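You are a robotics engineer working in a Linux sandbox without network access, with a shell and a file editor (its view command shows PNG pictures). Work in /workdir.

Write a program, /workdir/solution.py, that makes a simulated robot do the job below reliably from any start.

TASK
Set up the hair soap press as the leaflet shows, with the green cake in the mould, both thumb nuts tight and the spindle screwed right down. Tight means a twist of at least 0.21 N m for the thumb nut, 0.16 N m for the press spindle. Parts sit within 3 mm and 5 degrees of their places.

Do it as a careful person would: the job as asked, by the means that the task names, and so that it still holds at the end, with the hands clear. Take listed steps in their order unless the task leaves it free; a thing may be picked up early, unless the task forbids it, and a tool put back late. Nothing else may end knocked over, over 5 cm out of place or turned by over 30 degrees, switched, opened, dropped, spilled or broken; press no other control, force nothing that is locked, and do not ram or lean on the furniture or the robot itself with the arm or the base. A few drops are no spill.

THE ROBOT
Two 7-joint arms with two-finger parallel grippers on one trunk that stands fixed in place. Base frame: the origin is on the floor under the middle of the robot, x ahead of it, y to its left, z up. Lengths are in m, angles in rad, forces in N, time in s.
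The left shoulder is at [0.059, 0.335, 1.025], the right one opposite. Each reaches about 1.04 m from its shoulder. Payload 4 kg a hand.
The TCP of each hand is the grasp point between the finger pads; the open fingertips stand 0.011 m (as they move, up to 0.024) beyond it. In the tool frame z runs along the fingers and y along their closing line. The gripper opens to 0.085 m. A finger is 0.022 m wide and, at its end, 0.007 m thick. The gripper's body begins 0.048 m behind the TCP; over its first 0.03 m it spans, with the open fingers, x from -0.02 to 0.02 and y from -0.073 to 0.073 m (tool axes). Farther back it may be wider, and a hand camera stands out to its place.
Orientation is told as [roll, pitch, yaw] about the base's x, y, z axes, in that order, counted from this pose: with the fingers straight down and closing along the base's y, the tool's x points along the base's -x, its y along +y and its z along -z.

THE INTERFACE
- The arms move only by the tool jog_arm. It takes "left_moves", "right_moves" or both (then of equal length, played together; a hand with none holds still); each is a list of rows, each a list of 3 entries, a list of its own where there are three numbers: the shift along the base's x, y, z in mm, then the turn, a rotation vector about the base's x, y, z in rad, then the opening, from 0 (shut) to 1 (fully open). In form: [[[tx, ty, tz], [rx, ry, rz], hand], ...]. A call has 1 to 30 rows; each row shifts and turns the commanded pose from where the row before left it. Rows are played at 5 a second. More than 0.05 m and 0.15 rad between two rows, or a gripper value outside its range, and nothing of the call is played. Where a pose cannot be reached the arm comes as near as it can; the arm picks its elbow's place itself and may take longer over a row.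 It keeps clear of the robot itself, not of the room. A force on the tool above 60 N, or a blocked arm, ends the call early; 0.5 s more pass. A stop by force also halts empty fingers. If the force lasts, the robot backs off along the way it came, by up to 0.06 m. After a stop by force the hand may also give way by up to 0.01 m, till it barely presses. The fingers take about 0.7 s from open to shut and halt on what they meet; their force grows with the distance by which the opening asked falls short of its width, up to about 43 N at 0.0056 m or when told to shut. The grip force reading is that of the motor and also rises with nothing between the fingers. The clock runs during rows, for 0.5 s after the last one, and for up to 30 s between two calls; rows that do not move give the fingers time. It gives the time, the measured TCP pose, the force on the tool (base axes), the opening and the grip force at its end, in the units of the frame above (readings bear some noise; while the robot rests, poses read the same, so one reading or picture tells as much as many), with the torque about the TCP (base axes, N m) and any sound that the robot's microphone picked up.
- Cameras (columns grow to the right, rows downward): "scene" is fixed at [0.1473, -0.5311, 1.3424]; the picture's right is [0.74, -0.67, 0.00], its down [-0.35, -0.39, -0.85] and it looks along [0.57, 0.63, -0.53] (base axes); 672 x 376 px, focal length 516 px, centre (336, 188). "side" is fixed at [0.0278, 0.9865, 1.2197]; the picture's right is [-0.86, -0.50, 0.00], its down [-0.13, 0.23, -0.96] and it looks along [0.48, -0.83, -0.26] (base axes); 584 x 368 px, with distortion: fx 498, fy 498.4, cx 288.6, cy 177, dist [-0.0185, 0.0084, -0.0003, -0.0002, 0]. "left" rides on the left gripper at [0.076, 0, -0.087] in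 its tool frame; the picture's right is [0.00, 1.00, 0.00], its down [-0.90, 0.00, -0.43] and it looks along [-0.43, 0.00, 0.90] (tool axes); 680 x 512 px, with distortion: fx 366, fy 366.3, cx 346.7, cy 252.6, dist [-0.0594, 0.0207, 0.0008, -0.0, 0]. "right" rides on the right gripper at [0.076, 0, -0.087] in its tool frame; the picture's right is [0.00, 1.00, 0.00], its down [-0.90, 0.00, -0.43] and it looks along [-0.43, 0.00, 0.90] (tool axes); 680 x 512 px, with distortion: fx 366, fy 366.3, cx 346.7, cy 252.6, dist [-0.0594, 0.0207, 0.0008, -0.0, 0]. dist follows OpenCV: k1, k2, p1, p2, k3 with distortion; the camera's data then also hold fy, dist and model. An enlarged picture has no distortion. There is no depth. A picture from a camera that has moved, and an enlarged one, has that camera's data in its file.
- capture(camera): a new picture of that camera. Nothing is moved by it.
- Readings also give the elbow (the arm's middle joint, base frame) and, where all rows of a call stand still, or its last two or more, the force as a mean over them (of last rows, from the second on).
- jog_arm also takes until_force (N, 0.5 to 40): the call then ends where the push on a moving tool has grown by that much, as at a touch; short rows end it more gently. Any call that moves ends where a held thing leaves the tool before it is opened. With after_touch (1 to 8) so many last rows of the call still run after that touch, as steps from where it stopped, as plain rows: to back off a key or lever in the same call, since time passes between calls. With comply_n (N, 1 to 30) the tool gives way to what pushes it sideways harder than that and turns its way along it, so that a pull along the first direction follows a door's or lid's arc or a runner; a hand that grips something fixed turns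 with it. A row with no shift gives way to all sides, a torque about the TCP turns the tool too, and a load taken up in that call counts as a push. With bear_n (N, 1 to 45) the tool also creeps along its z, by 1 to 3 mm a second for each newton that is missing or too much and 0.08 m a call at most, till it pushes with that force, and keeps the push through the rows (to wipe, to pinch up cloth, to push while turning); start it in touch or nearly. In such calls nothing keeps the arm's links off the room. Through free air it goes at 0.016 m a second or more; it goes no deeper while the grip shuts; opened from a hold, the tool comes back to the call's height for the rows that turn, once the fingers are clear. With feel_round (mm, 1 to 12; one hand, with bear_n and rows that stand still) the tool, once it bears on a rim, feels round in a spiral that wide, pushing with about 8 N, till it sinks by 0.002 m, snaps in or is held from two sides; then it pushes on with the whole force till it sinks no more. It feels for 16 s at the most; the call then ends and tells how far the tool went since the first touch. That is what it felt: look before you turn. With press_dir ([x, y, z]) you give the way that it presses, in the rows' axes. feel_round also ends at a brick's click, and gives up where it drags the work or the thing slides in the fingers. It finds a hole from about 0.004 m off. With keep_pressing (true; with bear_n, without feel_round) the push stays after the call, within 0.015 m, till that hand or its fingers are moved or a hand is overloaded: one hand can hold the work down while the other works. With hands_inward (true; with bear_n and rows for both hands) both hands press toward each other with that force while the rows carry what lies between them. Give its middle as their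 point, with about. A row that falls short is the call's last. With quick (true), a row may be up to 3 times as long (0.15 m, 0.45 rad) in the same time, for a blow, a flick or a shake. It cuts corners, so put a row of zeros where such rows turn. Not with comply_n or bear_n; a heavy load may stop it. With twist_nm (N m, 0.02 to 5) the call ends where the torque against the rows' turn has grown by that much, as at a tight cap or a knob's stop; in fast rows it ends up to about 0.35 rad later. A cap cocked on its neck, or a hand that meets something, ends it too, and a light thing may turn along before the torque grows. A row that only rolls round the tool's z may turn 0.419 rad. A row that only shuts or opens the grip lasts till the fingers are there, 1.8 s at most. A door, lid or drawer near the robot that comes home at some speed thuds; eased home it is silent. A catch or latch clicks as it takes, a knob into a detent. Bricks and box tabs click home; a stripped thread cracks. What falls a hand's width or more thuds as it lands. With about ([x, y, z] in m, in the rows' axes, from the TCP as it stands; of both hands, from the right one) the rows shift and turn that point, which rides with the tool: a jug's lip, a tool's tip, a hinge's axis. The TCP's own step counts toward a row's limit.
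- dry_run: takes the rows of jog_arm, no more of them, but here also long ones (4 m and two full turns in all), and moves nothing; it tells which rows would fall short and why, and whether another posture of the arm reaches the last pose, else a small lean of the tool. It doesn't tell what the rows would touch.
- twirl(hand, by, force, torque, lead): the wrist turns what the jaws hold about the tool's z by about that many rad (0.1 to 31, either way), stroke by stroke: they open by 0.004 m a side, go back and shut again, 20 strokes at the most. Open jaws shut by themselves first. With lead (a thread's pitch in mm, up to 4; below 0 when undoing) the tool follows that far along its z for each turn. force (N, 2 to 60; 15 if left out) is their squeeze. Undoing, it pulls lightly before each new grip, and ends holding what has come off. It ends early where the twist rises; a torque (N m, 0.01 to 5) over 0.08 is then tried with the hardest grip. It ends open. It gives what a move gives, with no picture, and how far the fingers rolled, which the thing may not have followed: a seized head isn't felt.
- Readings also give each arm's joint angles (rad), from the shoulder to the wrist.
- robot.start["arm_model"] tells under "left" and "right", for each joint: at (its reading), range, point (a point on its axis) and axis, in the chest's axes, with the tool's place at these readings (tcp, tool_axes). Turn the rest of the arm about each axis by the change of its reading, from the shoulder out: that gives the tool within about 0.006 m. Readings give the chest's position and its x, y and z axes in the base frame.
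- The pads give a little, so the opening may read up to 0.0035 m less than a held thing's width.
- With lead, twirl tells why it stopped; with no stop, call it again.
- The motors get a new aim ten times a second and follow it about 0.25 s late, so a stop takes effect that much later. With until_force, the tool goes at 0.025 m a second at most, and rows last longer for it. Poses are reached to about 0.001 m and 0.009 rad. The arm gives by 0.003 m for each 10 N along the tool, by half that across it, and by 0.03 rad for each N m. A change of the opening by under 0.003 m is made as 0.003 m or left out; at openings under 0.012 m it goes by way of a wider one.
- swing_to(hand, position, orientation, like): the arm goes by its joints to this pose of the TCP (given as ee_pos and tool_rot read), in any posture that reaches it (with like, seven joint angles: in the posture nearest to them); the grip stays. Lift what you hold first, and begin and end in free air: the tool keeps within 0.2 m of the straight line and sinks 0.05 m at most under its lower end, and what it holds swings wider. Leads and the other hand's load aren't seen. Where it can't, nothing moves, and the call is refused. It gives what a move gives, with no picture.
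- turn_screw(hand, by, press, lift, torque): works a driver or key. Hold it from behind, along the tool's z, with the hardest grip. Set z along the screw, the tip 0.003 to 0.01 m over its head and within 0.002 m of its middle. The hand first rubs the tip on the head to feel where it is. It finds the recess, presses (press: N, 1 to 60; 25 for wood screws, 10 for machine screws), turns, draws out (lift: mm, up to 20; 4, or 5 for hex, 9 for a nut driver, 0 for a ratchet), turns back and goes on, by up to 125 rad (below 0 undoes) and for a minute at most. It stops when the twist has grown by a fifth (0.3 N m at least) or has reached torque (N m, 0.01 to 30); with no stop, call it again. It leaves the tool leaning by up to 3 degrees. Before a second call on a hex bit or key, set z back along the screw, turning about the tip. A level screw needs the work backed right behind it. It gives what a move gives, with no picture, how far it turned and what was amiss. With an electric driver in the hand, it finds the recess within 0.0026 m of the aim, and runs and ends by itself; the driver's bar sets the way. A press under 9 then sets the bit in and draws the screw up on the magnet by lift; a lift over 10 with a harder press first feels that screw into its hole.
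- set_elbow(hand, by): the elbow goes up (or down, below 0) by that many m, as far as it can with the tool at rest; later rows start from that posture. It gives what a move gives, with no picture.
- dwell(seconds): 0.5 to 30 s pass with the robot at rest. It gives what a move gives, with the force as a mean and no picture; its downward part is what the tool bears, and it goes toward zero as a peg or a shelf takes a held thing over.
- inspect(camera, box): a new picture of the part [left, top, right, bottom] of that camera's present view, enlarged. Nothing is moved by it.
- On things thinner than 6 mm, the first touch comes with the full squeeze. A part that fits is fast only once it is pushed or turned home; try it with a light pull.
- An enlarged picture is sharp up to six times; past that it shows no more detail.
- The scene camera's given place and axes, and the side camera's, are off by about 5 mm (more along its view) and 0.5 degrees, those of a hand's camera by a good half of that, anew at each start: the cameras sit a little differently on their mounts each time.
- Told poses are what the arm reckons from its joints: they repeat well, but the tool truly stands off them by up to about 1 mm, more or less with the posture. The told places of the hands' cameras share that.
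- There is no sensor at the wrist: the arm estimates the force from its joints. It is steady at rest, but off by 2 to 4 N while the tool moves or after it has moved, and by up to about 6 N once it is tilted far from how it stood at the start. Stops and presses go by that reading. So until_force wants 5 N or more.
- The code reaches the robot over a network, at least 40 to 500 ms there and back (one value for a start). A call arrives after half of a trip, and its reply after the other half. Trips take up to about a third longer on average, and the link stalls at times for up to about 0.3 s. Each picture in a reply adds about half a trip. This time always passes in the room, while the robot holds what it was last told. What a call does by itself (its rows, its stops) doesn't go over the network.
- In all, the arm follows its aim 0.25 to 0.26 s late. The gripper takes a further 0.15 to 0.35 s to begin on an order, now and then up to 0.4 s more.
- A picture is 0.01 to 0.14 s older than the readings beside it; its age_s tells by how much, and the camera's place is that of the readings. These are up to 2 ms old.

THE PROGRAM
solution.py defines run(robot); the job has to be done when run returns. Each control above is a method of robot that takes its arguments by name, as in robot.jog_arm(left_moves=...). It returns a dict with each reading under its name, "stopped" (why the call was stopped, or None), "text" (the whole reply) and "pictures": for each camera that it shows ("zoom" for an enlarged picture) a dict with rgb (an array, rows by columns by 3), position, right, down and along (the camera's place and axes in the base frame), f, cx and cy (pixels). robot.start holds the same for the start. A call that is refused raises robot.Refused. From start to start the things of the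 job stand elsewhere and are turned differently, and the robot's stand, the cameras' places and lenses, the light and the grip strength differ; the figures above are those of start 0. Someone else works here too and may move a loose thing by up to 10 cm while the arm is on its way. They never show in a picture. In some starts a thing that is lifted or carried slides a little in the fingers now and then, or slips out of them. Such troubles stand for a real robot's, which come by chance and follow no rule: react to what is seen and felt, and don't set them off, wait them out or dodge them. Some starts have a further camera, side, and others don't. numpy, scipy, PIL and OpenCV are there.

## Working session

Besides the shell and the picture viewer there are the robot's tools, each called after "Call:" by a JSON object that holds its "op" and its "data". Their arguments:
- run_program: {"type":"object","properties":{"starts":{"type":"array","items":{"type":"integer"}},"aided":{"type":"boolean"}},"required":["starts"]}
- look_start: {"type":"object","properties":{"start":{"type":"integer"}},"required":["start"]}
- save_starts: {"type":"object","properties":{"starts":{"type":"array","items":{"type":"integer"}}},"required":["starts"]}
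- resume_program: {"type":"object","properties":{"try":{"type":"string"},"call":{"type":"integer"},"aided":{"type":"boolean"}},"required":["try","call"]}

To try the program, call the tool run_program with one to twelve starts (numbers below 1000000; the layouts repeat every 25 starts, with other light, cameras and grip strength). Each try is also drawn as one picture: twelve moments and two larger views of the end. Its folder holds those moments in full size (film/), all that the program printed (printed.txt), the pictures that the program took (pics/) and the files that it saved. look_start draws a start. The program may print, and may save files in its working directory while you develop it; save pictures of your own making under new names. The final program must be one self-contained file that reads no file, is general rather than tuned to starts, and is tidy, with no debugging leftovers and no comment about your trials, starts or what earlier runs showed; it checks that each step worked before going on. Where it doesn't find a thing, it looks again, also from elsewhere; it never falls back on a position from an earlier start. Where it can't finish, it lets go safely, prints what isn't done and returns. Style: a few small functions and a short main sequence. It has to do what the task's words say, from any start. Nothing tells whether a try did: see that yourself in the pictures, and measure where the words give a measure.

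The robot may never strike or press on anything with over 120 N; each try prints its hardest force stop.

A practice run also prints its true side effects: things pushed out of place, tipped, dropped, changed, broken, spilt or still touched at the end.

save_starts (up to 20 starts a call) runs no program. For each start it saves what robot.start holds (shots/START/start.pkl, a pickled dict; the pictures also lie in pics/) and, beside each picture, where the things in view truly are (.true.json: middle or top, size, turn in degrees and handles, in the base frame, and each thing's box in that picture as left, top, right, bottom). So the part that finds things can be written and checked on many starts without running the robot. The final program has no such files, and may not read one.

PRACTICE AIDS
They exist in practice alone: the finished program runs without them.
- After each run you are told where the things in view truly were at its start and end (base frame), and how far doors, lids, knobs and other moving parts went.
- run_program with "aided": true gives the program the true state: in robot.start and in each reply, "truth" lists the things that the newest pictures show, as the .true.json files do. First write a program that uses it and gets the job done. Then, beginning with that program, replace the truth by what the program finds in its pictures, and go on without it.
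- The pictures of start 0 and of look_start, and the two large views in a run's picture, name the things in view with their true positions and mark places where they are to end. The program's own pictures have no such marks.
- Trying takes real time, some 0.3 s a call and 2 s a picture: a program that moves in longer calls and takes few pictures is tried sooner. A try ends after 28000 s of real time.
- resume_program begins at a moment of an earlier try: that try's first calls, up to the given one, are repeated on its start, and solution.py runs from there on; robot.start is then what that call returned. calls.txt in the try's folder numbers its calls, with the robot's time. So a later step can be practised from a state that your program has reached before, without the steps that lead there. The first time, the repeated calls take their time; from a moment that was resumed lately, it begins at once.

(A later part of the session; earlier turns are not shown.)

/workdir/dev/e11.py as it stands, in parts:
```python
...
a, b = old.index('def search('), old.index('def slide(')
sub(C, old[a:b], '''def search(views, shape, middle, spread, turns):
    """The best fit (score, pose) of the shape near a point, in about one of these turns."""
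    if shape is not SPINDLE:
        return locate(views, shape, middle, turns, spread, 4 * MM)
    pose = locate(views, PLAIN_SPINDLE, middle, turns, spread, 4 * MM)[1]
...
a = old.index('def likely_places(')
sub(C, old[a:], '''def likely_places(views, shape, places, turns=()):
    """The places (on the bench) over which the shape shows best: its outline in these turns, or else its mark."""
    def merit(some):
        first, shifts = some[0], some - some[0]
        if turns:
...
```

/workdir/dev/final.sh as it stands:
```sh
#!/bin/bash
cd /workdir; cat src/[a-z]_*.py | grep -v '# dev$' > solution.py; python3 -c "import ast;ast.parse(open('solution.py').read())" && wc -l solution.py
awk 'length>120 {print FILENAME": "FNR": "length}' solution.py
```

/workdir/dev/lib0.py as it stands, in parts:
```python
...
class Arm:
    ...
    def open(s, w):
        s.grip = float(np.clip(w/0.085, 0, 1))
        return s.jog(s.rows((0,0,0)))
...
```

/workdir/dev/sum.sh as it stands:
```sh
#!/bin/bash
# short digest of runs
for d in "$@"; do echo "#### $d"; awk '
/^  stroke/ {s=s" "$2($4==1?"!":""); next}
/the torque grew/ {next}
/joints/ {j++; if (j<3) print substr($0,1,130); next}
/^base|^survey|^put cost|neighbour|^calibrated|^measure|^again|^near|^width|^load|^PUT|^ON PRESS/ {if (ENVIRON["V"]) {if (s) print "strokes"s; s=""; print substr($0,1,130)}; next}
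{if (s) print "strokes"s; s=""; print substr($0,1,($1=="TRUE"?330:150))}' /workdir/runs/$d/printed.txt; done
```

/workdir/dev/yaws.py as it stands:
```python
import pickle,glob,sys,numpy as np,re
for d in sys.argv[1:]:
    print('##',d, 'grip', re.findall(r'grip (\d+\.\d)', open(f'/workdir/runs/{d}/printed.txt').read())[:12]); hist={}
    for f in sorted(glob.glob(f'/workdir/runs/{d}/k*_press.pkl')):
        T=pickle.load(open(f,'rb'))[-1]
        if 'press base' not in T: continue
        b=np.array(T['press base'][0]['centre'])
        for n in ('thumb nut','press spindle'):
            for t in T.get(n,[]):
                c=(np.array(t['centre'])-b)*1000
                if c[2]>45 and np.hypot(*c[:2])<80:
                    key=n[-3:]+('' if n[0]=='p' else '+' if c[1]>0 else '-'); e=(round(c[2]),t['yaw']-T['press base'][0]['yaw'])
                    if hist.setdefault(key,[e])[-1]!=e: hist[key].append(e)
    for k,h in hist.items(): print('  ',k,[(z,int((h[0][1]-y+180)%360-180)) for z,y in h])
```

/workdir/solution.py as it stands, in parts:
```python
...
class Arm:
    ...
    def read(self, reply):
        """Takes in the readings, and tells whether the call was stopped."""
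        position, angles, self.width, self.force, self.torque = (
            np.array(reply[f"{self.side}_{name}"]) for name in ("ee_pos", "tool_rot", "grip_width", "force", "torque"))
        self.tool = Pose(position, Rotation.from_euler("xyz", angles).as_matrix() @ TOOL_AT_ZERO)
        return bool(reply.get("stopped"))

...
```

```bash
cd /workdir; python3 dev/yaws.py 049_start4 049_start56 049_start5 049_start35; dev/sum.sh 049_start35 | cut -c1-260;  dev/sum.sh 049_start5 | cut -c1-260
```

```text
## 049_start4 grip ['42.9', '41.9', '42.3', '43.1', '43.1', '43.0', '42.7', '42.7', '42.7']
   nut+ [(59, 0), (52, 26)]
   nut- [(59, 0), (52, 25)]
   dle [(64, 0), (54, 0)]
## 049_start56 grip ['23.5', '23.9', '23.8', '23.9', '23.4', '24.1', '23.8', '23.8']
   nut+ [(59, 0), (52, 25)]
   nut- [(59, 0), (52, 25)]
   dle [(64, 0), (54, -2)]
## 049_start5 grip ['20.8', '20.7', '20.7', '20.7', '20.8', '20.9', '20.4', '20.8', '20.7']
   nut+ [(59, 0), (52, 23)]
   nut- [(59, 0), (52, 22)]
   dle [(64, 0), (54, -1)]
## 049_start35 grip ['30.6', '30.6', '30.1', '30.5', '30.5', '30.5', '30.7', '31.0', '30.6', '30.7', '30.8', '30.6']
   nut+ [(59, 0), (52, 28)]
   nut- [(60, 0), (59, 5), (52, 31)]
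   dle [(64, 0), (54, 0)]
#### 049_start35
=== checkpoint 1 calls 20 time 33.8 real 102 cpu 45
plan flower die cost 0.72 right grip 3 lean 36 tilt 0 -> 0 [ 20.82 -29.37   2.03] [ 12.88 -33.62   0.7 ] [ 0.75 -0.08  0.76]
plan flower die cost 0.72 right grip 3 lean 36 tilt 0 -> 0 [ 17.94 -31.21  -3.54] [ 12.88 -33.62   0.7 ] [ 0.75 -0.08  0.76]
=== checkpoint 2 calls 54 time 130.5 real 149 cpu 53
plan mould ring cost 0.54 left grip 2 lean 24 tilt 0 -> 0 [ -8.42 -22.48  -0.29] [-11.59 -21.01   2.27] [ 0.75 -0.08  0.77]
=== checkpoint 3 calls 82 time 184.2 real 180 cpu 57
plan soap cake cost 0.48 left grip 2 lean 24 tilt 0 -> 0 [ -6.13 -23.2    3.01] [-11.67 -20.97   2.11] [ 0.75 -0.08  0.81]
=== checkpoint 4 calls 104 time 226.0 real 207 cpu 62
plan press piston cost 0.48 left grip 2 lean 24 tilt 16 -> 0 [-20.65 -24.03   1.35] [-11.64 -20.99   2.19] [ 0.75 -0.08  0.8 ]
   [123 joints left] [ 1.25  0.82  0.92  1.77  1.1  -0.27 -1.68] elbow [0.1651, 0.038, 1.3091]
=== checkpoint 5 calls 126 time 269.2 real 230 cpu 66
TRUE {'base': [[0.0, 0.0, 0.0, 0]], 'die': [[1.0, 0.0, -36.0, 0]], 'ring': [[1.0, 0.0, -15.0, 0]], 'cake': [[-1.0, 0.0, -16.0, 0]], 'piston': [[1.0, 0.0, 11.0, 0]], 'board': [[39.0, 15.0, -59.0, 0]]}
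Trouble: no grip reaches both the press bridge and its place.
Trouble: the press bridge is not on the press.
plan press bridge cost 0.95 left grip 3 lean 36 tilt 0 -> 0 [-35.99  -0.86 -47.55] [-33.6  -12.93 -38.06] [ 0.75 -0.08  0.84]
plan press bridge cost 1.12 left grip 3 lean 36 tilt 0 -> 0 [-35.99  -0.8  -47.6 ] [-33.6  -12.93 -38.06] [ 0.75 -0.08  0.84]
=== checkpoint 6 calls 184 time 415.6 real 331 cpu 103
plan thumb nut cost 0.24 right grip 1 lean 12 tilt 0 -> 0 [  1.71 -11.88  -1.91] [  4.29 -11.21  -4.68] [ 0.72 -0.02  0.86]
   [stop 200] stopped in row 5 (right hand): the held thing left the tool; the commanded pose is now the measured one
Trouble: the right arm was stopped on its way.
Trouble: the thumb nut is not on the press.
plan thumb nut cost 0.48 right grip 2 lean 24 tilt 0 -> 0 [  2.96 -23.82  -2.85] [  8.69 -22.37  -4.52] [ 0.72 -0.01  0.86]
   [stop 239] stopped in row 5 (right hand): the held thing left the tool; the commanded pose is now the measured one
Trouble: the right arm was stopped on its way.
Trouble: the thumb nut is not on the press.
plan thumb nut cost 4.16 right grip 16 lean 120 tilt 180 -> 90 [ 30.17 -51.87  25.51] [  0.   -30.   136.33] [0.57 0.15 0.77]
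   [stop 278] stopped in row 9 (right hand): the held thing left the tool; the commanded pose is now the measured one
   [278 jog_arm] heard: thud
DOWN False [  39.54 -341.08   -3.49] [-0.2  3.2 -4.4]
Trouble: the thumb nut is not on the press.
plan thumb nut cost 4.74 right grip 16 lean 120 tilt 180 -> 90 [ 28.48 -52.81  20.4 ] [  0.   -30.   136.33] [0.57 0.15 0.77]
   [320 joints right] [1.07 0.96 0.24 1.31 0.41 0.6  1.88] elbow [0.233, -0.029, 1.263]
DOWN False [-0.36  0.32 -1.29] [ 0.5  3.4 -1. ]
Trouble: the thumb nut is not on the press.
plan thumb nut cost 1.63 left grip 9 lean 75 tilt 90 -> 0 [-0.1  14.64 19.76] [ 25.65 -70.48  41.38] [0.58 0.15 0.75]
DOWN True [0.08 0.12 0.37] [-2.4  5.2  1.8]
Trouble: the thumb nut is not on the press.
plan thumb nut cost 0.48 left grip 2 lean 24 tilt 0 -> 0 [ -6.94 -22.97   3.39] [-11.57 -21.03  -0.88] [ 0.72 -0.02  0.86]
=== checkpoint 7t calls 410 time 1046.6 real 1059 cpu 618
strokes left lean 24 [ 32.09 -87.91]
strokes 120 41! 120 120 120 120 120 63! 120 120 120 120 120 120 120 120 120 120 120 40! 89! 59! 120 65! 120 23! 67! 120 120 70! 70! 120 64! 73! 120 51! 120 70! 67! 120 26! 120 8! 8! 50 7! 50 50
=== checkpoint 7 calls 614 time 1549.8 real 1335 cpu 621
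plan thumb nut cost 0.72 left grip 3 lean 36 tilt 0 -> 0 [-26.95 -23.86   4.15] [-17.51 -31.45   5.  ] [ 0.77 -0.15  0.86]
plan thumb nut cost 0.72 left grip 3 lean 36 tilt 0 -> 0 [-29.77 -20.25  -3.22] [-17.51 -31.45   5.  ] [ 0.77 -0.15  0.86]
plan thumb nut cost 0.72 right grip 3 lean 36 tilt 0 -> 0 [  9.44 -34.74   0.63] [  7.08 -35.3   -3.46] [ 0.77 -0.15  0.86]
=== checkpoint 8t calls 673 time 1664.2 real 1406 cpu 646
strokes right lean 36 [ 84.81 -55.19]
strokes 140 140 140 140 140 140 140 140 140 140 140 140 140 140 140 140 140 140 140 140 140 140 140 140 140 140 140 140 140 9! 15! 50 14! 50 50
=== checkpoint 8 calls 825 time 2080.8 real 1660 cpu 650
plan press spindle cost 0.39 right grip 1 lean 12 tilt 0 -> 0 [  2.05 -11.82   2.37] [  4.17 -11.25   0.13] [ 0.75 -0.08  0.85]
=== checkpoint 9t calls 846 time 2139.8 real 1711 cpu 677
TRUE {'base': [[0.0, 0.0, 0.0, 0]], 'die': [[1.0, 1.0, -36.0, 0]], 'ring': [[1.0, 1.0, -15.0, 0]], 'cake': [[-2.0, 1.0, -16.0, 0]], 'piston': [[1.0, 1.0, 11.0, 0]], 'bridge': [[1.0, 1.0, 38.0, 0]], 'nut': [[-24.0, 66.0, 52.0, 0], [24.0, -65.0, 52.0, 0]], 'spin
strokes right lean 24 [ 80.23 -39.77]
strokes 120 120 120 120 120 120 120 120 120 120 120 120 120 120 120 120 120 117! 0! 4! 6! 0! 0! 2! 2! 50 50
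=== checkpoint 9 calls 969 time 2429.2 real 1909 cpu 681
TRUE {'base': [[0.0, 0.0, 0.0, 0]], 'die': [[1.0, 1.0, -36.0, 0]], 'ring': [[1.0, 1.0, -15.0, 0]], 'cake': [[-2.0, 1.0, -16.0, 0]], 'piston': [[1.0, 1.0, 11.0, 0]], 'bridge': [[1.0, 1.0, 38.0, 0]], 'nut': [[-24.0, 66.0, 52.0, 0], [24.0, -65.0, 52.0, 0]], 'spin
#### 049_start5
=== checkpoint 1 calls 20 time 41.7 real 102 cpu 44
plan flower die cost 0.26 left grip 1 lean 12 tilt 0 -> 0 [ -1.71 -11.88   3.71] [ -7.35  -9.49 -16.77] [0.71 0.09 0.76]
plan flower die cost 0.28 left grip 1 lean 12 tilt 0 -> 0 [ -7.75  -9.16 -19.23] [ -7.36  -9.48 -16.86] [0.71 0.09 0.76]
=== checkpoint 2 calls 70 time 182.9 real 173 cpu 54
plan mould ring cost 0.26 left grip 1 lean 12 tilt 0 -> 0 [ -1.77 -11.87  -0.41] [ -7.36  -9.48 -16.93] [0.71 0.09 0.77]
=== checkpoint 3 calls 92 time 232.5 real 202 cpu 59
plan soap cake cost 0.24 left grip 1 lean 12 tilt 0 -> 0 [ -1.85 -11.86  -4.76] [ -3.68 -11.42   3.04] [0.71 0.09 0.81]
=== checkpoint 4 calls 114 time 281.5 real 229 cpu 64
plan press piston cost 0.24 left grip 1 lean 12 tilt 20 -> 0 [-19.03 -12.73   3.91] [ -3.71 -11.41   3.  ] [0.71 0.09 0.8 ]
=== checkpoint 5 calls 136 time 330.3 real 260 cpu 68
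TRUE {'base': [[0.0, 0.0, 0.0, 0]], 'die': [[0.0, 0.0, -36.0, 0]], 'ring': [[0.0, -1.0, -15.0, 0]], 'cake': [[-1.0, 1.0, -16.0, 0]], 'piston': [[0.0, -1.0, 11.0, 0]], 'board': [[65.0, 2.0, -59.0, 0]]}
plan press bridge cost 0.78 left grip 1 lean 12 tilt 0 -> 0 [-11.93   1.31 -63.68] [-11.99  -0.41 -67.26] [0.71 0.09 0.84]
=== checkpoint 6 calls 158 time 379.9 real 291 cpu 73
plan thumb nut cost 0.50 left grip 2 lean 24 tilt 0 -> 0 [ -8.09 -22.6   15.63] [ -7.34 -22.85  -2.46] [0.7  0.16 0.86]
plan thumb nut cost 0.47 left grip 1 lean 12 tilt 0 -> 0 [ -5.5  -10.66   7.98] [ -3.67 -11.42  -2.45] [0.7  0.16 0.86]
=== checkpoint 7t calls 188 time 454.1 real 334 cpu 83
strokes left lean 0 [ 54.65 -85.35]
strokes 140 140 140 140 140 140 140 140 140 140 140 140 140 140 140 140 140 140 140 140 140 140 140 140 140 140 140 140 140 2! 4! 50 50 50 50
=== checkpoint 7 calls 340 time 932.6 real 607 cpu 86
plan thumb nut cost 0.39 right grip 1 lean 12 tilt 0 -> 0 [  3.69 -11.42   0.14] [  6.36 -10.18   3.47] [0.71 0.02 0.86]
=== checkpoint 8t calls 368 time 996.6 real 643 cpu 95
strokes left lean 12 [ 34.03 -85.97]
strokes 120 120 120 120 120 120 120 120 120 120 120 120 120 120 120 120 120 120 120 120 120 120 120 120 120 120 120 50! 120 120 120 120 120 120 4! 6! 6! 31! 50 50
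=== checkpoint 8 calls 542 time 1505.9 real 944 cpu 99
plan press spindle cost 3.23 right grip 31 lean 90 tilt 89 -> 0 [ 14.81 -14.62 118.55] [ 47.67 -76.34  -1.18] [0.71 0.09 0.85]
=== checkpoint 9t calls 570 time 1581.0 real 986 cpu 110
TRUE {'base': [[0.0, 0.0, 0.0, 0]], 'die': [[0.0, 0.0, -36.0, 0]], 'ring': [[1.0, -1.0, -15.0, 0]], 'cake': [[-1.0, 1.0, -16.0, 0]], 'piston': [[1.0, -1.0, 11.0, 0]], 'bridge': [[1.0, 0.0, 38.0, 0]], 'nut': [[-2.0, 70.0, 52.0, 0], [3.0, -70.0, 52.0, 0]], 'spin
strokes left lean 12 [ 49.18 -90.82]
strokes 140 140 140 140 140 140 140 140 140 140 140 140 140 140 140 75! 15! 14! 15! 1! 0! 5! 1! 50 50
=== checkpoint 9 calls 686 time 1908.3 real 1159 cpu 114
TRUE {'base': [[0.0, 0.0, 0.0, 0]], 'die': [[1.0, 0.0, -36.0, 0]], 'ring': [[1.0, -1.0, -15.0, 0]], 'cake': [[-1.0, 1.0, -16.0, 0]], 'piston': [[1.0, -1.0, 11.0, 0]], 'bridge': [[1.0, 0.0, 38.0, 0]], 'nut': [[-2.0, 70.0, 52.0, 0], [3.0, -70.0, 52.0, 0]], 'spin
```

```bash
cd /workdir; cat src/b_shapes.py src/c_vision.py
```

```text
# ---------------------------------------------------------------- the things (sizes in mm)

def circle(r, z, x=0.0, lobes=0.0, count=None):
    a = np.linspace(0, 2 * np.pi, (count or int(np.clip(4 * r, 20, 60))) + 1)
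    r = r + lobes * np.cos(6 * a)
    return np.c_[x + r * np.cos(a), r * np.sin(a), z + 0 * a]


def line(a, b, step=5.0):
    return np.linspace(a, b, int(norm(np.subtract(b, a)) / step) + 2)


def rectangle(length, width, z, corner):
    x, y = length / 2, width / 2
    return [edge for s in (1, -1) for edge in (line([corner - x, s * y, z], [x - corner, s * y, z]),
                                               line([s * x, corner - y, z], [s * x, y - corner, z]))]


def anyhow(r, g, b, usual):
    return g >= 0


def red(r, g, b, usual):
    return (r > 1.6 * g) & (r > 1.7 * b)


def lime(r, g, b, usual):
    return (g > 0.95 * r) & (g > 1.3 * b) & (r > 1.15 * b)


def green(r, g, b, usual):
    return (g > 1.08 * r) & (g > 1.04 * b)


def white(r, g, b, usual):
    return (np.minimum(r, b) > 0.72 * np.maximum(r, b)) & (g > np.minimum(1.1 * usual, 225))


def black(r, g, b, usual):
    return (g < 0.33 * usual) | (g < 0.6 * usual) & (g < 1.2 * np.maximum(r, b)) & (r < 1.25 * b)


def yellow(r, g, b, usual):
    return (g > 1.5 * b) & (g > 0.7 * r)


def wooden(r, g, b, usual):
    return (r > 1.12 * b) & (r >= g)


def pink(r, g, b, usual):
    return (r > 1.04 * g) & (b > 0.94 * g)


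class Shape:
    """A thing's sharp edges, its upright barrels (x, radius, foot, top, lobes) and a block (length, width, top).

    For the first search it has a round mark (radius, height), a test of its colour and its likely turns; `falls` are
    the further sets of turns in which it may come to lie when it is dropped.
    """

    def __init__(self, name, edges, barrels=(), block=None, mark=None, tint=anyhow, turns=(np.eye(3),), middle=None,
                 bore=-np.inf, sure=0.42, spots=None, falls=()):
        self.name, self.tint, self.turns, self.falls, self.bore, self.sure = name, tint, turns, falls, bore * MM, sure
        self.points = np.vstack([(e[1:] + e[:-1]) / 2 for e in edges]) * MM
        self.tangents = np.vstack([np.diff(e, axis=0) for e in edges])
        self.tangents /= norm(self.tangents, axis=1, keepdims=True)
        self.barrels = [np.r_[barrel, 0][:5] * MM for barrel in barrels]
        self.block = block and np.array(block) * MM
        self.mark = mark and np.array(mark) * MM
        self.height = self.points[:, 2].max()
        self.middle = UP * (middle * MM if middle else self.height / 2)
        self.radius = norm(self.points - self.middle, axis=1).max()
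        self.breadth = self.points[:, 1].max()
        self.spots = self.middle + circle(0.55 * self.breadth, 0, count=6)[1:] if spots is None else spots * MM

    def posed(self, middle, R):
        return Pose(middle - R @ self.middle, R)

    def resting(self, spot, R):
        """The pose in that turn with the middle over the spot and the lowest point level with it."""
        return Pose(spot - R @ self.middle * (1, 1, 0) - UP * min(0, (self.points @ R[2]).min()), R)

    def hides(self, points, eye):
        """Which points (own frame) the barrels hide from the eye."""
        ray, hidden, skin = eye - points, np.zeros(len(points), bool), 0.4 * MM
        for x, r, foot, top, lobes in self.barrels:
            ends = (np.array([[foot + skin], [top - skin]]) - points[:, 2]) / (ray[:, 2] + 1e-12)
            enter, leave = np.maximum(ends.min(0), 0), ends.max(0)
            offset = points[:, :2] - [x, 0]
            nearest = np.clip(-(offset * ray[:, :2]).sum(1) / (ray[:, :2] ** 2 + 1e-12).sum(1), enter, leave)
            u, v = (offset + nearest[:, None] * ray[:, :2]).T
            hidden |= (leave > enter) & (np.hypot(u, v) < r + lobes * np.cos(6 * np.arctan2(v, u)) - skin)
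        exits = points + ray * (self.height * (ray[:, 2:] > 0) - points[:, 2:]) / (ray[:, 2:] + 1e-12)
        return hidden & (np.maximum(norm(points[:, :2], axis=1) - skin, norm(exits[:, :2], axis=1) + skin) > self.bore)

    def outline(self, eye):
        """The points and tangents of the edges and flanks that show from the eye (own frame)."""
        points, tangents = [self.points], [self.tangents]
        for x, r, foot, top, lobes in self.barrels:
            if np.hypot(eye[0] - x, eye[1]) > max(1.2 * r, 0.2 * abs(eye[2])):
                rim, z = circle(r, 0, x, lobes, 120), np.arange(foot + 1.5 * MM, top - MM, 2 * MM)
                bearing = np.angle(((rim - eye) @ (1, 1j, 0)) / (x - eye @ (1, 1j, 0)))
                for flank in rim[[bearing.argmin(), bearing.argmax()]]:
                    points.append(flank + z[:, None] * UP)
                    tangents.append(np.tile(UP, (len(z), 1)))
        points, tangents = np.vstack(points), np.vstack(tangents)
        shown = ~self.hides(points, eye)
        return points[shown], tangents[shown]


class Thing:
    """A shape at a pose."""

    def __init__(self, shape, pose):
        self.shape, self.pose = shape, pose

    @property
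    def middle(self):
        return self.pose @ self.shape.middle

    @property
    def points(self):
        return self.pose @ self.shape.points

    def gaps(self, points):
        """How far each point is outside the thing."""
        points, block = self.pose.inv @ points, self.shape.block
        gaps = [np.c_[np.hypot(points[:, 0] - x, points[:, 1]) - r - lobes, abs(points[:, 2] - (foot + top) / 2)
                      - (top - foot) / 2] for x, r, foot, top, lobes in self.shape.barrels]
        if block is not None:
            gaps.append(abs(points - UP * block / 2) - block / 2)
        gaps = np.min([norm(np.maximum(gap, 0), axis=1) + np.minimum(gap.max(1), 0) for gap in gaps], axis=0)
        return np.maximum(gaps, self.shape.bore - np.hypot(points[:, 0], points[:, 1]))

    def hides(self, points, eye):
        rays = (eye - points) / norm(eye - points, axis=1, keepdims=True)
        way = points[:, None] + np.arange(0.001, 0.13, 0.005)[:, None] * rays[:, None]
        return (self.gaps(way.reshape(-1, 3)).reshape(len(points), -1) < -0.3 * MM).any(1)


def nearby(things, part, distance=0.2):
    return [thing for thing in things if thing.gaps(part.middle[None])[0] < distance]


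def yaws(count, span=np.pi):
    return [turn(z=a) for a in np.arange(count) * span / count]


def tipped(tilt, count):
    return [R @ turn(y=tilt) for R in yaws(count, 2 * np.pi)]


def box(name, length, width, top, corner=1, holes=(), **more):
    edges = rectangle(length, width, top, corner) + [circle(r, top, x) for x, r in holes]
    spots = grid((-0.4, 0.4), (-0.25, 0.25), [1]) * (length, width, top)
    return Shape(name, edges, block=(length, width, top), spots=spots, **{"turns": yaws(45), **more})


def spindle(knob_edges, lobes):
    return Shape("press spindle", knob_edges + [circle(11, 18), circle(11, 23), circle(3.7, 0.6)],
                 [(0, 3.7, 0.6, 3), (0, 5.6, 3, 18), (0, 11, 18, 23), (0, 6, 23, 38), (0, 20, 40, 52, lobes)],
                 mark=(19, 25), tint=black, turns=[np.eye(3)] + tipped(66 * DEG, 24) + tipped(90 * DEG, 24),
                 falls=[FLIPPED], middle=46, sure=0.22, spots=np.vstack([circle(16, z, count=8)[1:] for z in (41, 51)]))


POST = 70
ASKEW = [np.eye(3)] + tipped(15 * DEG, 8) + tipped(27 * DEG, 8)
LEANING = [R @ turn(z=-Pose(R=R).yaw) for R in ASKEW + tipped(7 * DEG, 8)]
LYING, FLIPPED = tipped(90 * DEG, 48), [R @ turn(x=np.pi) for R in ASKEW]
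BASE = Shape("press base",
             rectangle(182.9, 109.2, 13.8, 12) + [circle(30.9, 12.6)]
             + [circle(r, z, x) for x in (POST, -POST) for r, z in ((8, 84.6), (3, 107.6))],
             [(x, *post) for x in (POST, -POST) for post in ((8, 14, 84.6), (3.9, 84.6, 107))],
             block=(184, 110, 14), mark=(30.5, 13), tint=green, turns=yaws(45), middle=13,
             spots=circle(44, 13, count=6)[1:])
DIE = Shape("flower die", [circle(29.5, 1), circle(29.5, 7.8), circle(24.5, 16.5), circle(23.3, 17.8)],
            [(0, 29.5, 0, 7.8), (0, 24.5, 8, 16.5)], mark=(29.5, 8), tint=white, turns=ASKEW, falls=[FLIPPED])
RING = Shape("mould ring", [circle(29, 0.5), circle(29.05, 43.9), circle(26.2, 43.9)],
             [(0, 29, 0, 43.5)], mark=(28, 44), turns=ASKEW, falls=[LYING[:24]], bore=25)
CAKE = Shape("soap cake", [circle(22.3, 1.2), circle(22, 20)],
             [(0, 22.35, 1, 20)], mark=(22.5, 20), tint=lime, turns=ASKEW, falls=[LYING[:24]])
PISTON = Shape("press piston", [circle(24.4, 0.7), circle(24.4, 15.4), circle(10.6, 30.8)],
               [(0, 24.45, 0, 15.4), (0, 10.8, 16, 30.8)], mark=(24.5, 15), tint=red, turns=ASKEW,
               falls=[LYING[::2], tipped(130 * DEG, 24), FLIPPED])
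BRIDGE = box("press bridge", 172, 32, 14, 7, ((0, 6.6), (POST, 4.9), (-POST, 4.9)), mark=(6.6, 14))
NUT = Shape("thumb nut", [circle(13.55, 14), circle(4.35, 14), circle(13.55, 4.05), circle(8.9, 0), circle(5.15, 0)],
            [(0, 13.9, 4.05, 13.8), (0, 8.9, 0, 4.05)], mark=(14, 13), turns=ASKEW[:9],
            falls=[LYING[::2], FLIPPED[:9]], bore=4.35)
SPINDLE = spindle([circle(r, z, 0, 0.08 * r, 36) for r, z in ((18.05, 38), (20, 40), (20, 52), (18.05, 54))], 1.6)
PLAIN_SPINDLE = spindle([circle(19.5, z, count=48) for z in (38.5, 53.5)], 0)
BOARD = box("work board", 530, 500, 9, turns=[turn(z=a * DEG) for a in range(-8, 9)])
TABLE = box("table", 900, 2000, 30)
LEAFLET = box("leaflet", 120, 420, 290)
STAND = box("parts stand", 70, 70, 25, 6, [(0, 6.5)], tint=wooden, turns=yaws(24, 90 * DEG))
CARTON = box("hair oil carton", 72, 24, 22, tint=yellow)
BAR = box("shampoo bar", 56, 40, 20, tint=pink)
PADS = Shape("finger pads", [line(*np.multiply(ends, (1, s, 1)), 1.2) for s in (1, -1) for ends in (
    ((10.6, 44.62, -23), (10.6, 44.62, 5)), ((10.6, 49.68, -23), (10.6, 49.68, 5)),
    ((10.6, 45.3, -25.4), (10.6, 49, -25.4)), ((10.6, 45.3, 9.01), (10.6, 49, 9.01)),
    ((-5, 42.55, 11.36), (5, 42.55, 11.36)), ((-10.6, 42.55, -12), (-10.6, 42.55, 5)))])


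# ---------------------------------------------------------------- seeing

# How firmly a fit holds to its first guess in x, y, z and in the turns about them.
FREE = np.array([0.02, 0.02, 0.02, 1e-4, 1e-4, 1e-5])
STEADY = np.array([0.02, 0.02, 0.02, 1e3, 1e3, 1e-5])
SLIDING = np.array([0.02, 0.02, 1e5, 1e3, 1e3, 1e-5])


def fingertip(opening):
    """How far the fingertips stand beyond the TCP."""
    return np.sqrt(0.0571 ** 2 - (opening / 2 - 0.0055) ** 2) - 0.0325


class View:
    """An enlarged picture from a hand camera, with the camera's pose."""

    def __init__(self, picture, camera):
        self.camera, self.f, self.centre = camera, picture["f"], np.array([picture["cx"], picture["cy"]]) - 0.5
        self.rgb = cv2.GaussianBlur(picture["rgb"].astype(np.float32), (0, 0), 1.0)
        self.free = np.pad(np.ones(np.subtract(self.rgb.shape[:2], 6), np.uint8), 3)
        self.usual, self.fields, self.screens = np.median(self.rgb[..., 1]), {}, []

    def project(self, points):
        local = self.camera.inv @ points
        depth = np.maximum(local[..., 2], 0.005)
        return self.centre + self.f * local[..., :2] / depth[..., None], depth

    def block_out(self, *corners):
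        """Marks what a convex body hides."""
        pixels = np.clip(self.project(np.vstack(corners))[0], -2e4, 2e4).astype(np.int32)
        cv2.fillConvexPoly(self.free, cv2.convexHull(pixels), 0)
        self.fields = {}

    def block_out_hand(self, tool, opening):
        inner, tip = opening / 2 - 0.4 * MM, fingertip(opening) + 0.5 * MM
        for s in (1, -1):
            self.block_out(tool @ grid((-0.0115, 0.0115), (s * inner, s * (inner + 0.009)), (tip - 0.04, tip)))
            self.block_out(tool @ grid((-0.014, 0.014), (s * inner, s * (inner + 0.016)), [tip - 0.038]),
                           tool @ grid((-0.02, 0.02), (s * 0.01, s * 0.075), [-0.062]))
        self.block_out(tool @ grid((-0.02, 0.02), (-0.07, 0.07), (-0.08, -0.055)))

    @staticmethod
    def sample(image, pixels):
        flat = pixels.reshape(-1, pixels.shape[-2], 2).astype(np.float32)
        return cv2.remap(image, flat, None, cv2.INTER_LINEAR).reshape(pixels.shape[:-1] + image.shape[2:])

    def field(self, blur):
        """The direction of the picture's edges as a double angle, weak where there are none."""
        blur = round(np.clip(blur, 0.8, 14) ** 0.5 * 3) ** 2 / 9
        if blur not in self.fields:
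            gx, gy = (cv2.Sobel(self.rgb, -1, *d) / 8 for d in ((1, 0), (0, 1)))
            tensor = np.stack([(gx * gx - gy * gy).sum(2), (2 * gx * gy).sum(2), (gx * gx + gy * gy).sum(2)], -1)
            tensor = cv2.GaussianBlur(tensor / np.sqrt(tensor[..., 2:] + 4), (0, 0), blur)
            self.fields[blur] = tensor[..., :2] / (tensor[..., 2:] + 4 / blur ** 0.5) * self.free[..., None]
        return self.fields[blur]

    def outline(self, shape, pose):
        """The shape's visible edge points, their pixels and depths, and the edges' normals in the picture."""
        points, tangents = shape.outline(pose.inv @ self.camera.p)
        for screen in self.screens:
            shown = ~screen.hides(pose @ points, self.camera.p) | (screen.shape is shape)
            if shown.any():
                points, tangents = points[shown], tangents[shown]
        pixels, depth = self.project(pose @ points)
        along = self.project(pose @ (points + 1e-4 * tangents))[0] - pixels
        return pose @ points, pixels, depth, along[:, ::-1] * (-1, 1) / (norm(along, axis=1, keepdims=True) + 1e-12)

    def agreement(self, shape, pose, shifts, slack):
        """For each shift of the pose: the summed agreement with the picture's edges, and the points seen."""
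        points, _, depth, normal = self.outline(shape, pose)
        pixels = self.project(points + shifts[:, None])[0]
        double = np.c_[normal[:, 0] ** 2 - normal[:, 1] ** 2, 2 * normal[:, 0] * normal[:, 1]].astype(np.float32)
        found = self.sample(self.field(slack * self.f / depth.mean()), pixels)
        return np.einsum("spk,pk->s", found, double), self.sample(self.free, pixels).sum(1)

    def colouring(self, shape, pose, shifts):
        """For each shift of the pose: how many of the shape's spots have its colour, and how many are seen."""
        pixels = self.project(pose @ shape.spots + shifts[:, None])[0]
        free, colours = self.sample(self.free, pixels), self.sample(self.rgb, pixels).transpose(2, 0, 1)
        return (free * shape.tint(*colours, self.usual)).sum(1), free.sum(1)

    def misses(self, shape, pose, reach):
        """The outline's points, the normals of the planes of sight through the edges near them, and their misses."""
        points, pixels, depth, normal = self.outline(shape, pose)
        span = np.clip(reach * self.f / depth.mean(), 2.5, 40)
        steps = np.arange(-span - 1, span + 1.1, 0.5)
        across = pixels[:, None] + steps[:, None] * normal[:, None]
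        profile = sum(self.sample(self.rgb, across + a * normal[:, None, ::-1] * (-1, 1)) for a in (-2, 0, 2)) / 3
        slope = norm(profile[:, 2:] - profile[:, :-2], axis=2) * self.sample(self.free, across)[:, 1:-1]
        before, at, after, steps = slope[:, :-2], slope[:, 1:-1], slope[:, 2:], steps[2:-2]
        merit = ((at > before) & (at >= after) & (at > 2.5)) * np.sqrt(at) * np.exp(-(steps / span) ** 2)
        best = np.arange(len(points)), merit.argmax(1)
        offset = steps[best[1]] + 0.25 * (before - after)[best] / np.minimum((before - 2 * at + after)[best], -1e-6)
        planes = np.c_[normal, -((normal * (pixels - self.centre)).sum(1) + offset) / self.f] @ self.camera.R.T
        good = (merit[best] > 0) & (self.sample(self.free, pixels) > 0)
        return points[good], planes[good], ((points - self.camera.p) * planes).sum(1)[good]


def share(tallies, least):
    """The hits for each point seen, from the views' tallies of both; less where no view sees the least number."""
    hits, seen = np.swapaxes(tallies, 0, 1)
    return hits.sum(0) / np.maximum(seen.sum(0), 1) * np.minimum(seen.max(0) / least, 1)


def agreement(views, shape, pose, shifts=np.zeros((1, 3)), slack=0.0, least=0.4):
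    """From 0 to 1: how well the shape's edges lie on those in the pictures, for each shift of the pose."""
    return share([view.agreement(shape, pose, shifts, slack) for view in views], least * len(shape.points))


def robust_step(jacobian, misses, scale, stiffness, moved=0.0):
    """The step that cancels most misses, against a spring that pulls back to where the fit began."""
    step = np.zeros(len(stiffness))
    for _ in range(4):
        weighted = jacobian.T / (1 + ((misses + jacobian @ step) / scale) ** 2)
        step = -np.linalg.solve(weighted @ jacobian + np.diag(stiffness), weighted @ misses + stiffness * moved)
    return step


def refine(views, shape, pose, reach=3 * MM, stiffness=FREE):
    """Draws the shape's edges onto those in the pictures."""
    moved = np.zeros(6)
    for reach in np.geomspace(reach, 0.4 * MM, 9):
        points, planes, misses = map(np.concatenate, zip(*(view.misses(shape, pose, reach) for view in views)))
        middle = pose @ shape.middle
        step = robust_step(np.c_[planes, np.cross(points - middle, planes)], misses, 0.3 * reach, stiffness, moved)
        pose, moved = shape.posed(middle + step[:3], turn(*step[3:]) @ pose.R), moved + step
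    return pose


def tinted(views, shape, pose, shifts=np.zeros((1, 3))):
    """From 0 to 1: how much of what the views show of the shape has its colour, for each shift of the pose."""
    return share([view.colouring(shape, pose, shifts) for view in views], 0.5 * len(shape.spots))


def likeness(views, shape, pose, shifts=np.zeros((1, 3)), slack=0.0):
    """The agreement of the edges, lessened where the colour is wrong, and none below the table's top."""
    above = (pose @ shape.points)[:, 2].min() + shifts[:, 2] > TABLE_TOP - 0.008
    colour = 1.0 if shape.tint is anyhow else 0.4 + 0.6 * tinted(views, shape, pose, shifts)
    return above * colour * agreement(views, shape, pose, shifts, slack)


def settle(views, shape, pose, reach=3 * MM):
    """The refined fit (score, pose); a thing is taken to stand level unless it fits clearly better askew."""
    fits = []
    if shape is not BASE:
        pose, reach = refine(views, shape, pose, reach), MM
        fits.append((0.92 * likeness(views, shape, pose)[0], pose))
    if abs(pose.axis[2]) > np.cos(12 * DEG):
        R = turn(z=pose.yaw) @ turn(x=np.pi * (pose.axis[2] < 0))
        pose = refine(views, shape, shape.posed(pose @ shape.middle, R), reach, STEADY)
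        fits.append((likeness(views, shape, pose)[0], pose))
    return best(fits)


def best(fits):
    return max(fits, key=lambda fit: fit[0])


def lattice(spread, step):
    return grid(*(np.arange(-round(s / step), round(s / step) + 1) * step for s in spread))


def locate(views, shape, middle, turns, spread, step, tries=6):
    """The best fit (score, pose) of the shape with its middle within `spread` (x, y, z) of a point."""
    shifts, guesses = lattice(spread, step), []
    for R in turns:
        scores = likeness(views, shape, shape.posed(middle, R), shifts, 0.45 * step)
        guesses.append((scores.max(), shape.posed(middle + shifts[scores.argmax()], R)))
    guesses.sort(key=lambda guess: -guess[0])
    return best(settle(views, shape, pose, step) for _, pose in guesses[:tries])


def search(views, shape, middle, spread, turns):
    """The best fit (score, pose) of the shape near a point, in about one of these turns."""
    if shape is not SPINDLE:
        return locate(views, shape, middle, turns, spread, min(4 * MM, shape.radius / 7))
    pose = locate(views, PLAIN_SPINDLE, middle, turns, spread, 4 * MM)[1]
    spins = [pose.R @ spin for spin in yaws(6, 60 * DEG)]
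    return locate(views, shape, pose @ shape.middle, spins, (0.004,) * 3, 2 * MM)


def slide(view, thing):
    """The best fit (score, pose) of a thing whose height and tilt are known, and its place within a few mm."""
    shifts = lattice((0.004, 0.004, 0), 0.5 * MM)
    scores = agreement([view], thing.shape, thing.pose, shifts, 0.3 * MM)
    pose = refine([view], thing.shape, thing.pose + shifts[scores.argmax()], MM, SLIDING)
    return agreement([view], thing.shape, pose, least=0.08)[0], pose


def likely_places(views, shape, places, turns=()):
    """The places (on the bench) over which the shape shows best: its outline in these turns, or else its mark."""
    def merit(some):
        first, shifts = some[0], some - some[0]
        if turns:
            return np.max([likeness(views, shape, shape.resting(first, R), shifts, 2 * MM) for R in turns], 0)
        mark, centre = Shape("mark", [circle(shape.mark[0] / MM, 0)]), first + UP * (shape.mark[1] + 0.003)
        return (agreement(views, mark, Pose(centre), shifts, 2 * MM)
                + tinted(views, shape, Pose(centre - shape.middle), shifts))

    merits, found = np.concatenate([merit(some) for some in np.array_split(places, len(places) // 3000 + 1)]), []
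    for _ in range(3):
        found.append(places[merits.argmax()])
        merits[norm(places - found[-1], axis=1) < 0.022] = -1
    return found
```

```bash
cd /workdir; dev/final.sh; python3 -m pyflakes solution.py 2>&1 | head; python3 -m pycodestyle --max-line-length=120 solution.py 2>&1 | head; grep -n -B3 -A2 '^# -----' solution.py; python3 - <<'EOF'
import ast,re
src=open('/workdir/solution.py').read()
t=ast.parse(src)
names=set()
for n in ast.walk(t):
    if isinstance(n,(ast.FunctionDef,ast.ClassDef)): names.add(n.name)
    if isinstance(n,ast.Name) and isinstance(n.ctx,ast.Store): names.add(n.id)
    if isinstance(n,ast.Attribute) and isinstance(n.ctx,ast.Store): names.add(n.attr)
    if isinstance(n,ast.arg): names.add(n.arg)
    if isinstance(n,ast.alias): names.add((n.asname or n.name).split('.')[0])
for k in sorted(names):
    if len(re.findall(r'\b'+k+r'\b',src))<2: print('unused',k)
# unused locals per function
for f in ast.walk(t):
    if isinstance(f,ast.FunctionDef):
        st={n.id for n in ast.walk(f) if isinstance(n,ast.Name) and isinstance(n.ctx,ast.Store)}|{a.arg for a in f.args.args}
        ld={n.id for n in ast.walk(f) if isinstance(n,ast.Name) and isinstance(n.ctx,ast.Load)}
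        u=st-ld-{'_','self'}
        if u: print(f.name,u)
EOF
grep -n 'dev\b\|note(\|log(\|show(\|keep(\|DEV' solution.py
```

```text
1200 solution.py
python3.13: No module named pyflakes
python3.13: No module named pycodestyle
22-    """A step did not work."""
23-
24-
25:# ---------------------------------------------------------------- poses
26-
27-class Pose:
--
81-    return np.stack(np.meshgrid(*axes, indexing="ij"), -1).reshape(-1, len(axes))
82-
83-
84:# ---------------------------------------------------------------- the things (sizes in mm)
85-
86-def circle(r, z, x=0.0, lobes=0.0, count=None):
--
284-    ((-5, 42.55, 11.36), (5, 42.55, 11.36)), ((-10.6, 42.55, -12), (-10.6, 42.55, 5)))])
285-
286-
287:# ---------------------------------------------------------------- seeing
288-
289-# How firmly a fit holds to its first guess in x, y, z and in the turns about them.
--
490-    return found
491-
492-
493:# ---------------------------------------------------------------- the arms
494-
495-WIDEST, HAND_LENGTH, WRIST_REACH = 0.085, 0.3095, (0.3, 0.727)
--
648-            self.camera = seen.inv @ camera
649-
650-
651:# ---------------------------------------------------------------- choosing a grip
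652-
653-PLAY, STANDOFF = 0.012, 0.035
--
765-    return best(ways)[1:]
766-
767-
768:# ---------------------------------------------------------------- the bench
769-
770-LOOSE = (BRIDGE, DIE, PISTON, CAKE, RING, NUT, NUT, STAND, SPINDLE, BAR, CARTON)
--
917-        return views
918-
919-
920:# ---------------------------------------------------------------- the job
921-
922-# A part is centred at x (mm) of the one it goes on. Heights of its underside, in mm over the base's: where it first
unused __add__
unused __matmul__
anyhow {'r', 'usual', 'b'}
red {'usual'}
lime {'usual'}
green {'usual'}
yellow {'usual'}
wooden {'usual'}
pink {'usual'}
```

```bash
cd /workdir; cp solution.py dev/final_v1.py; nproc
```

```text
2
```

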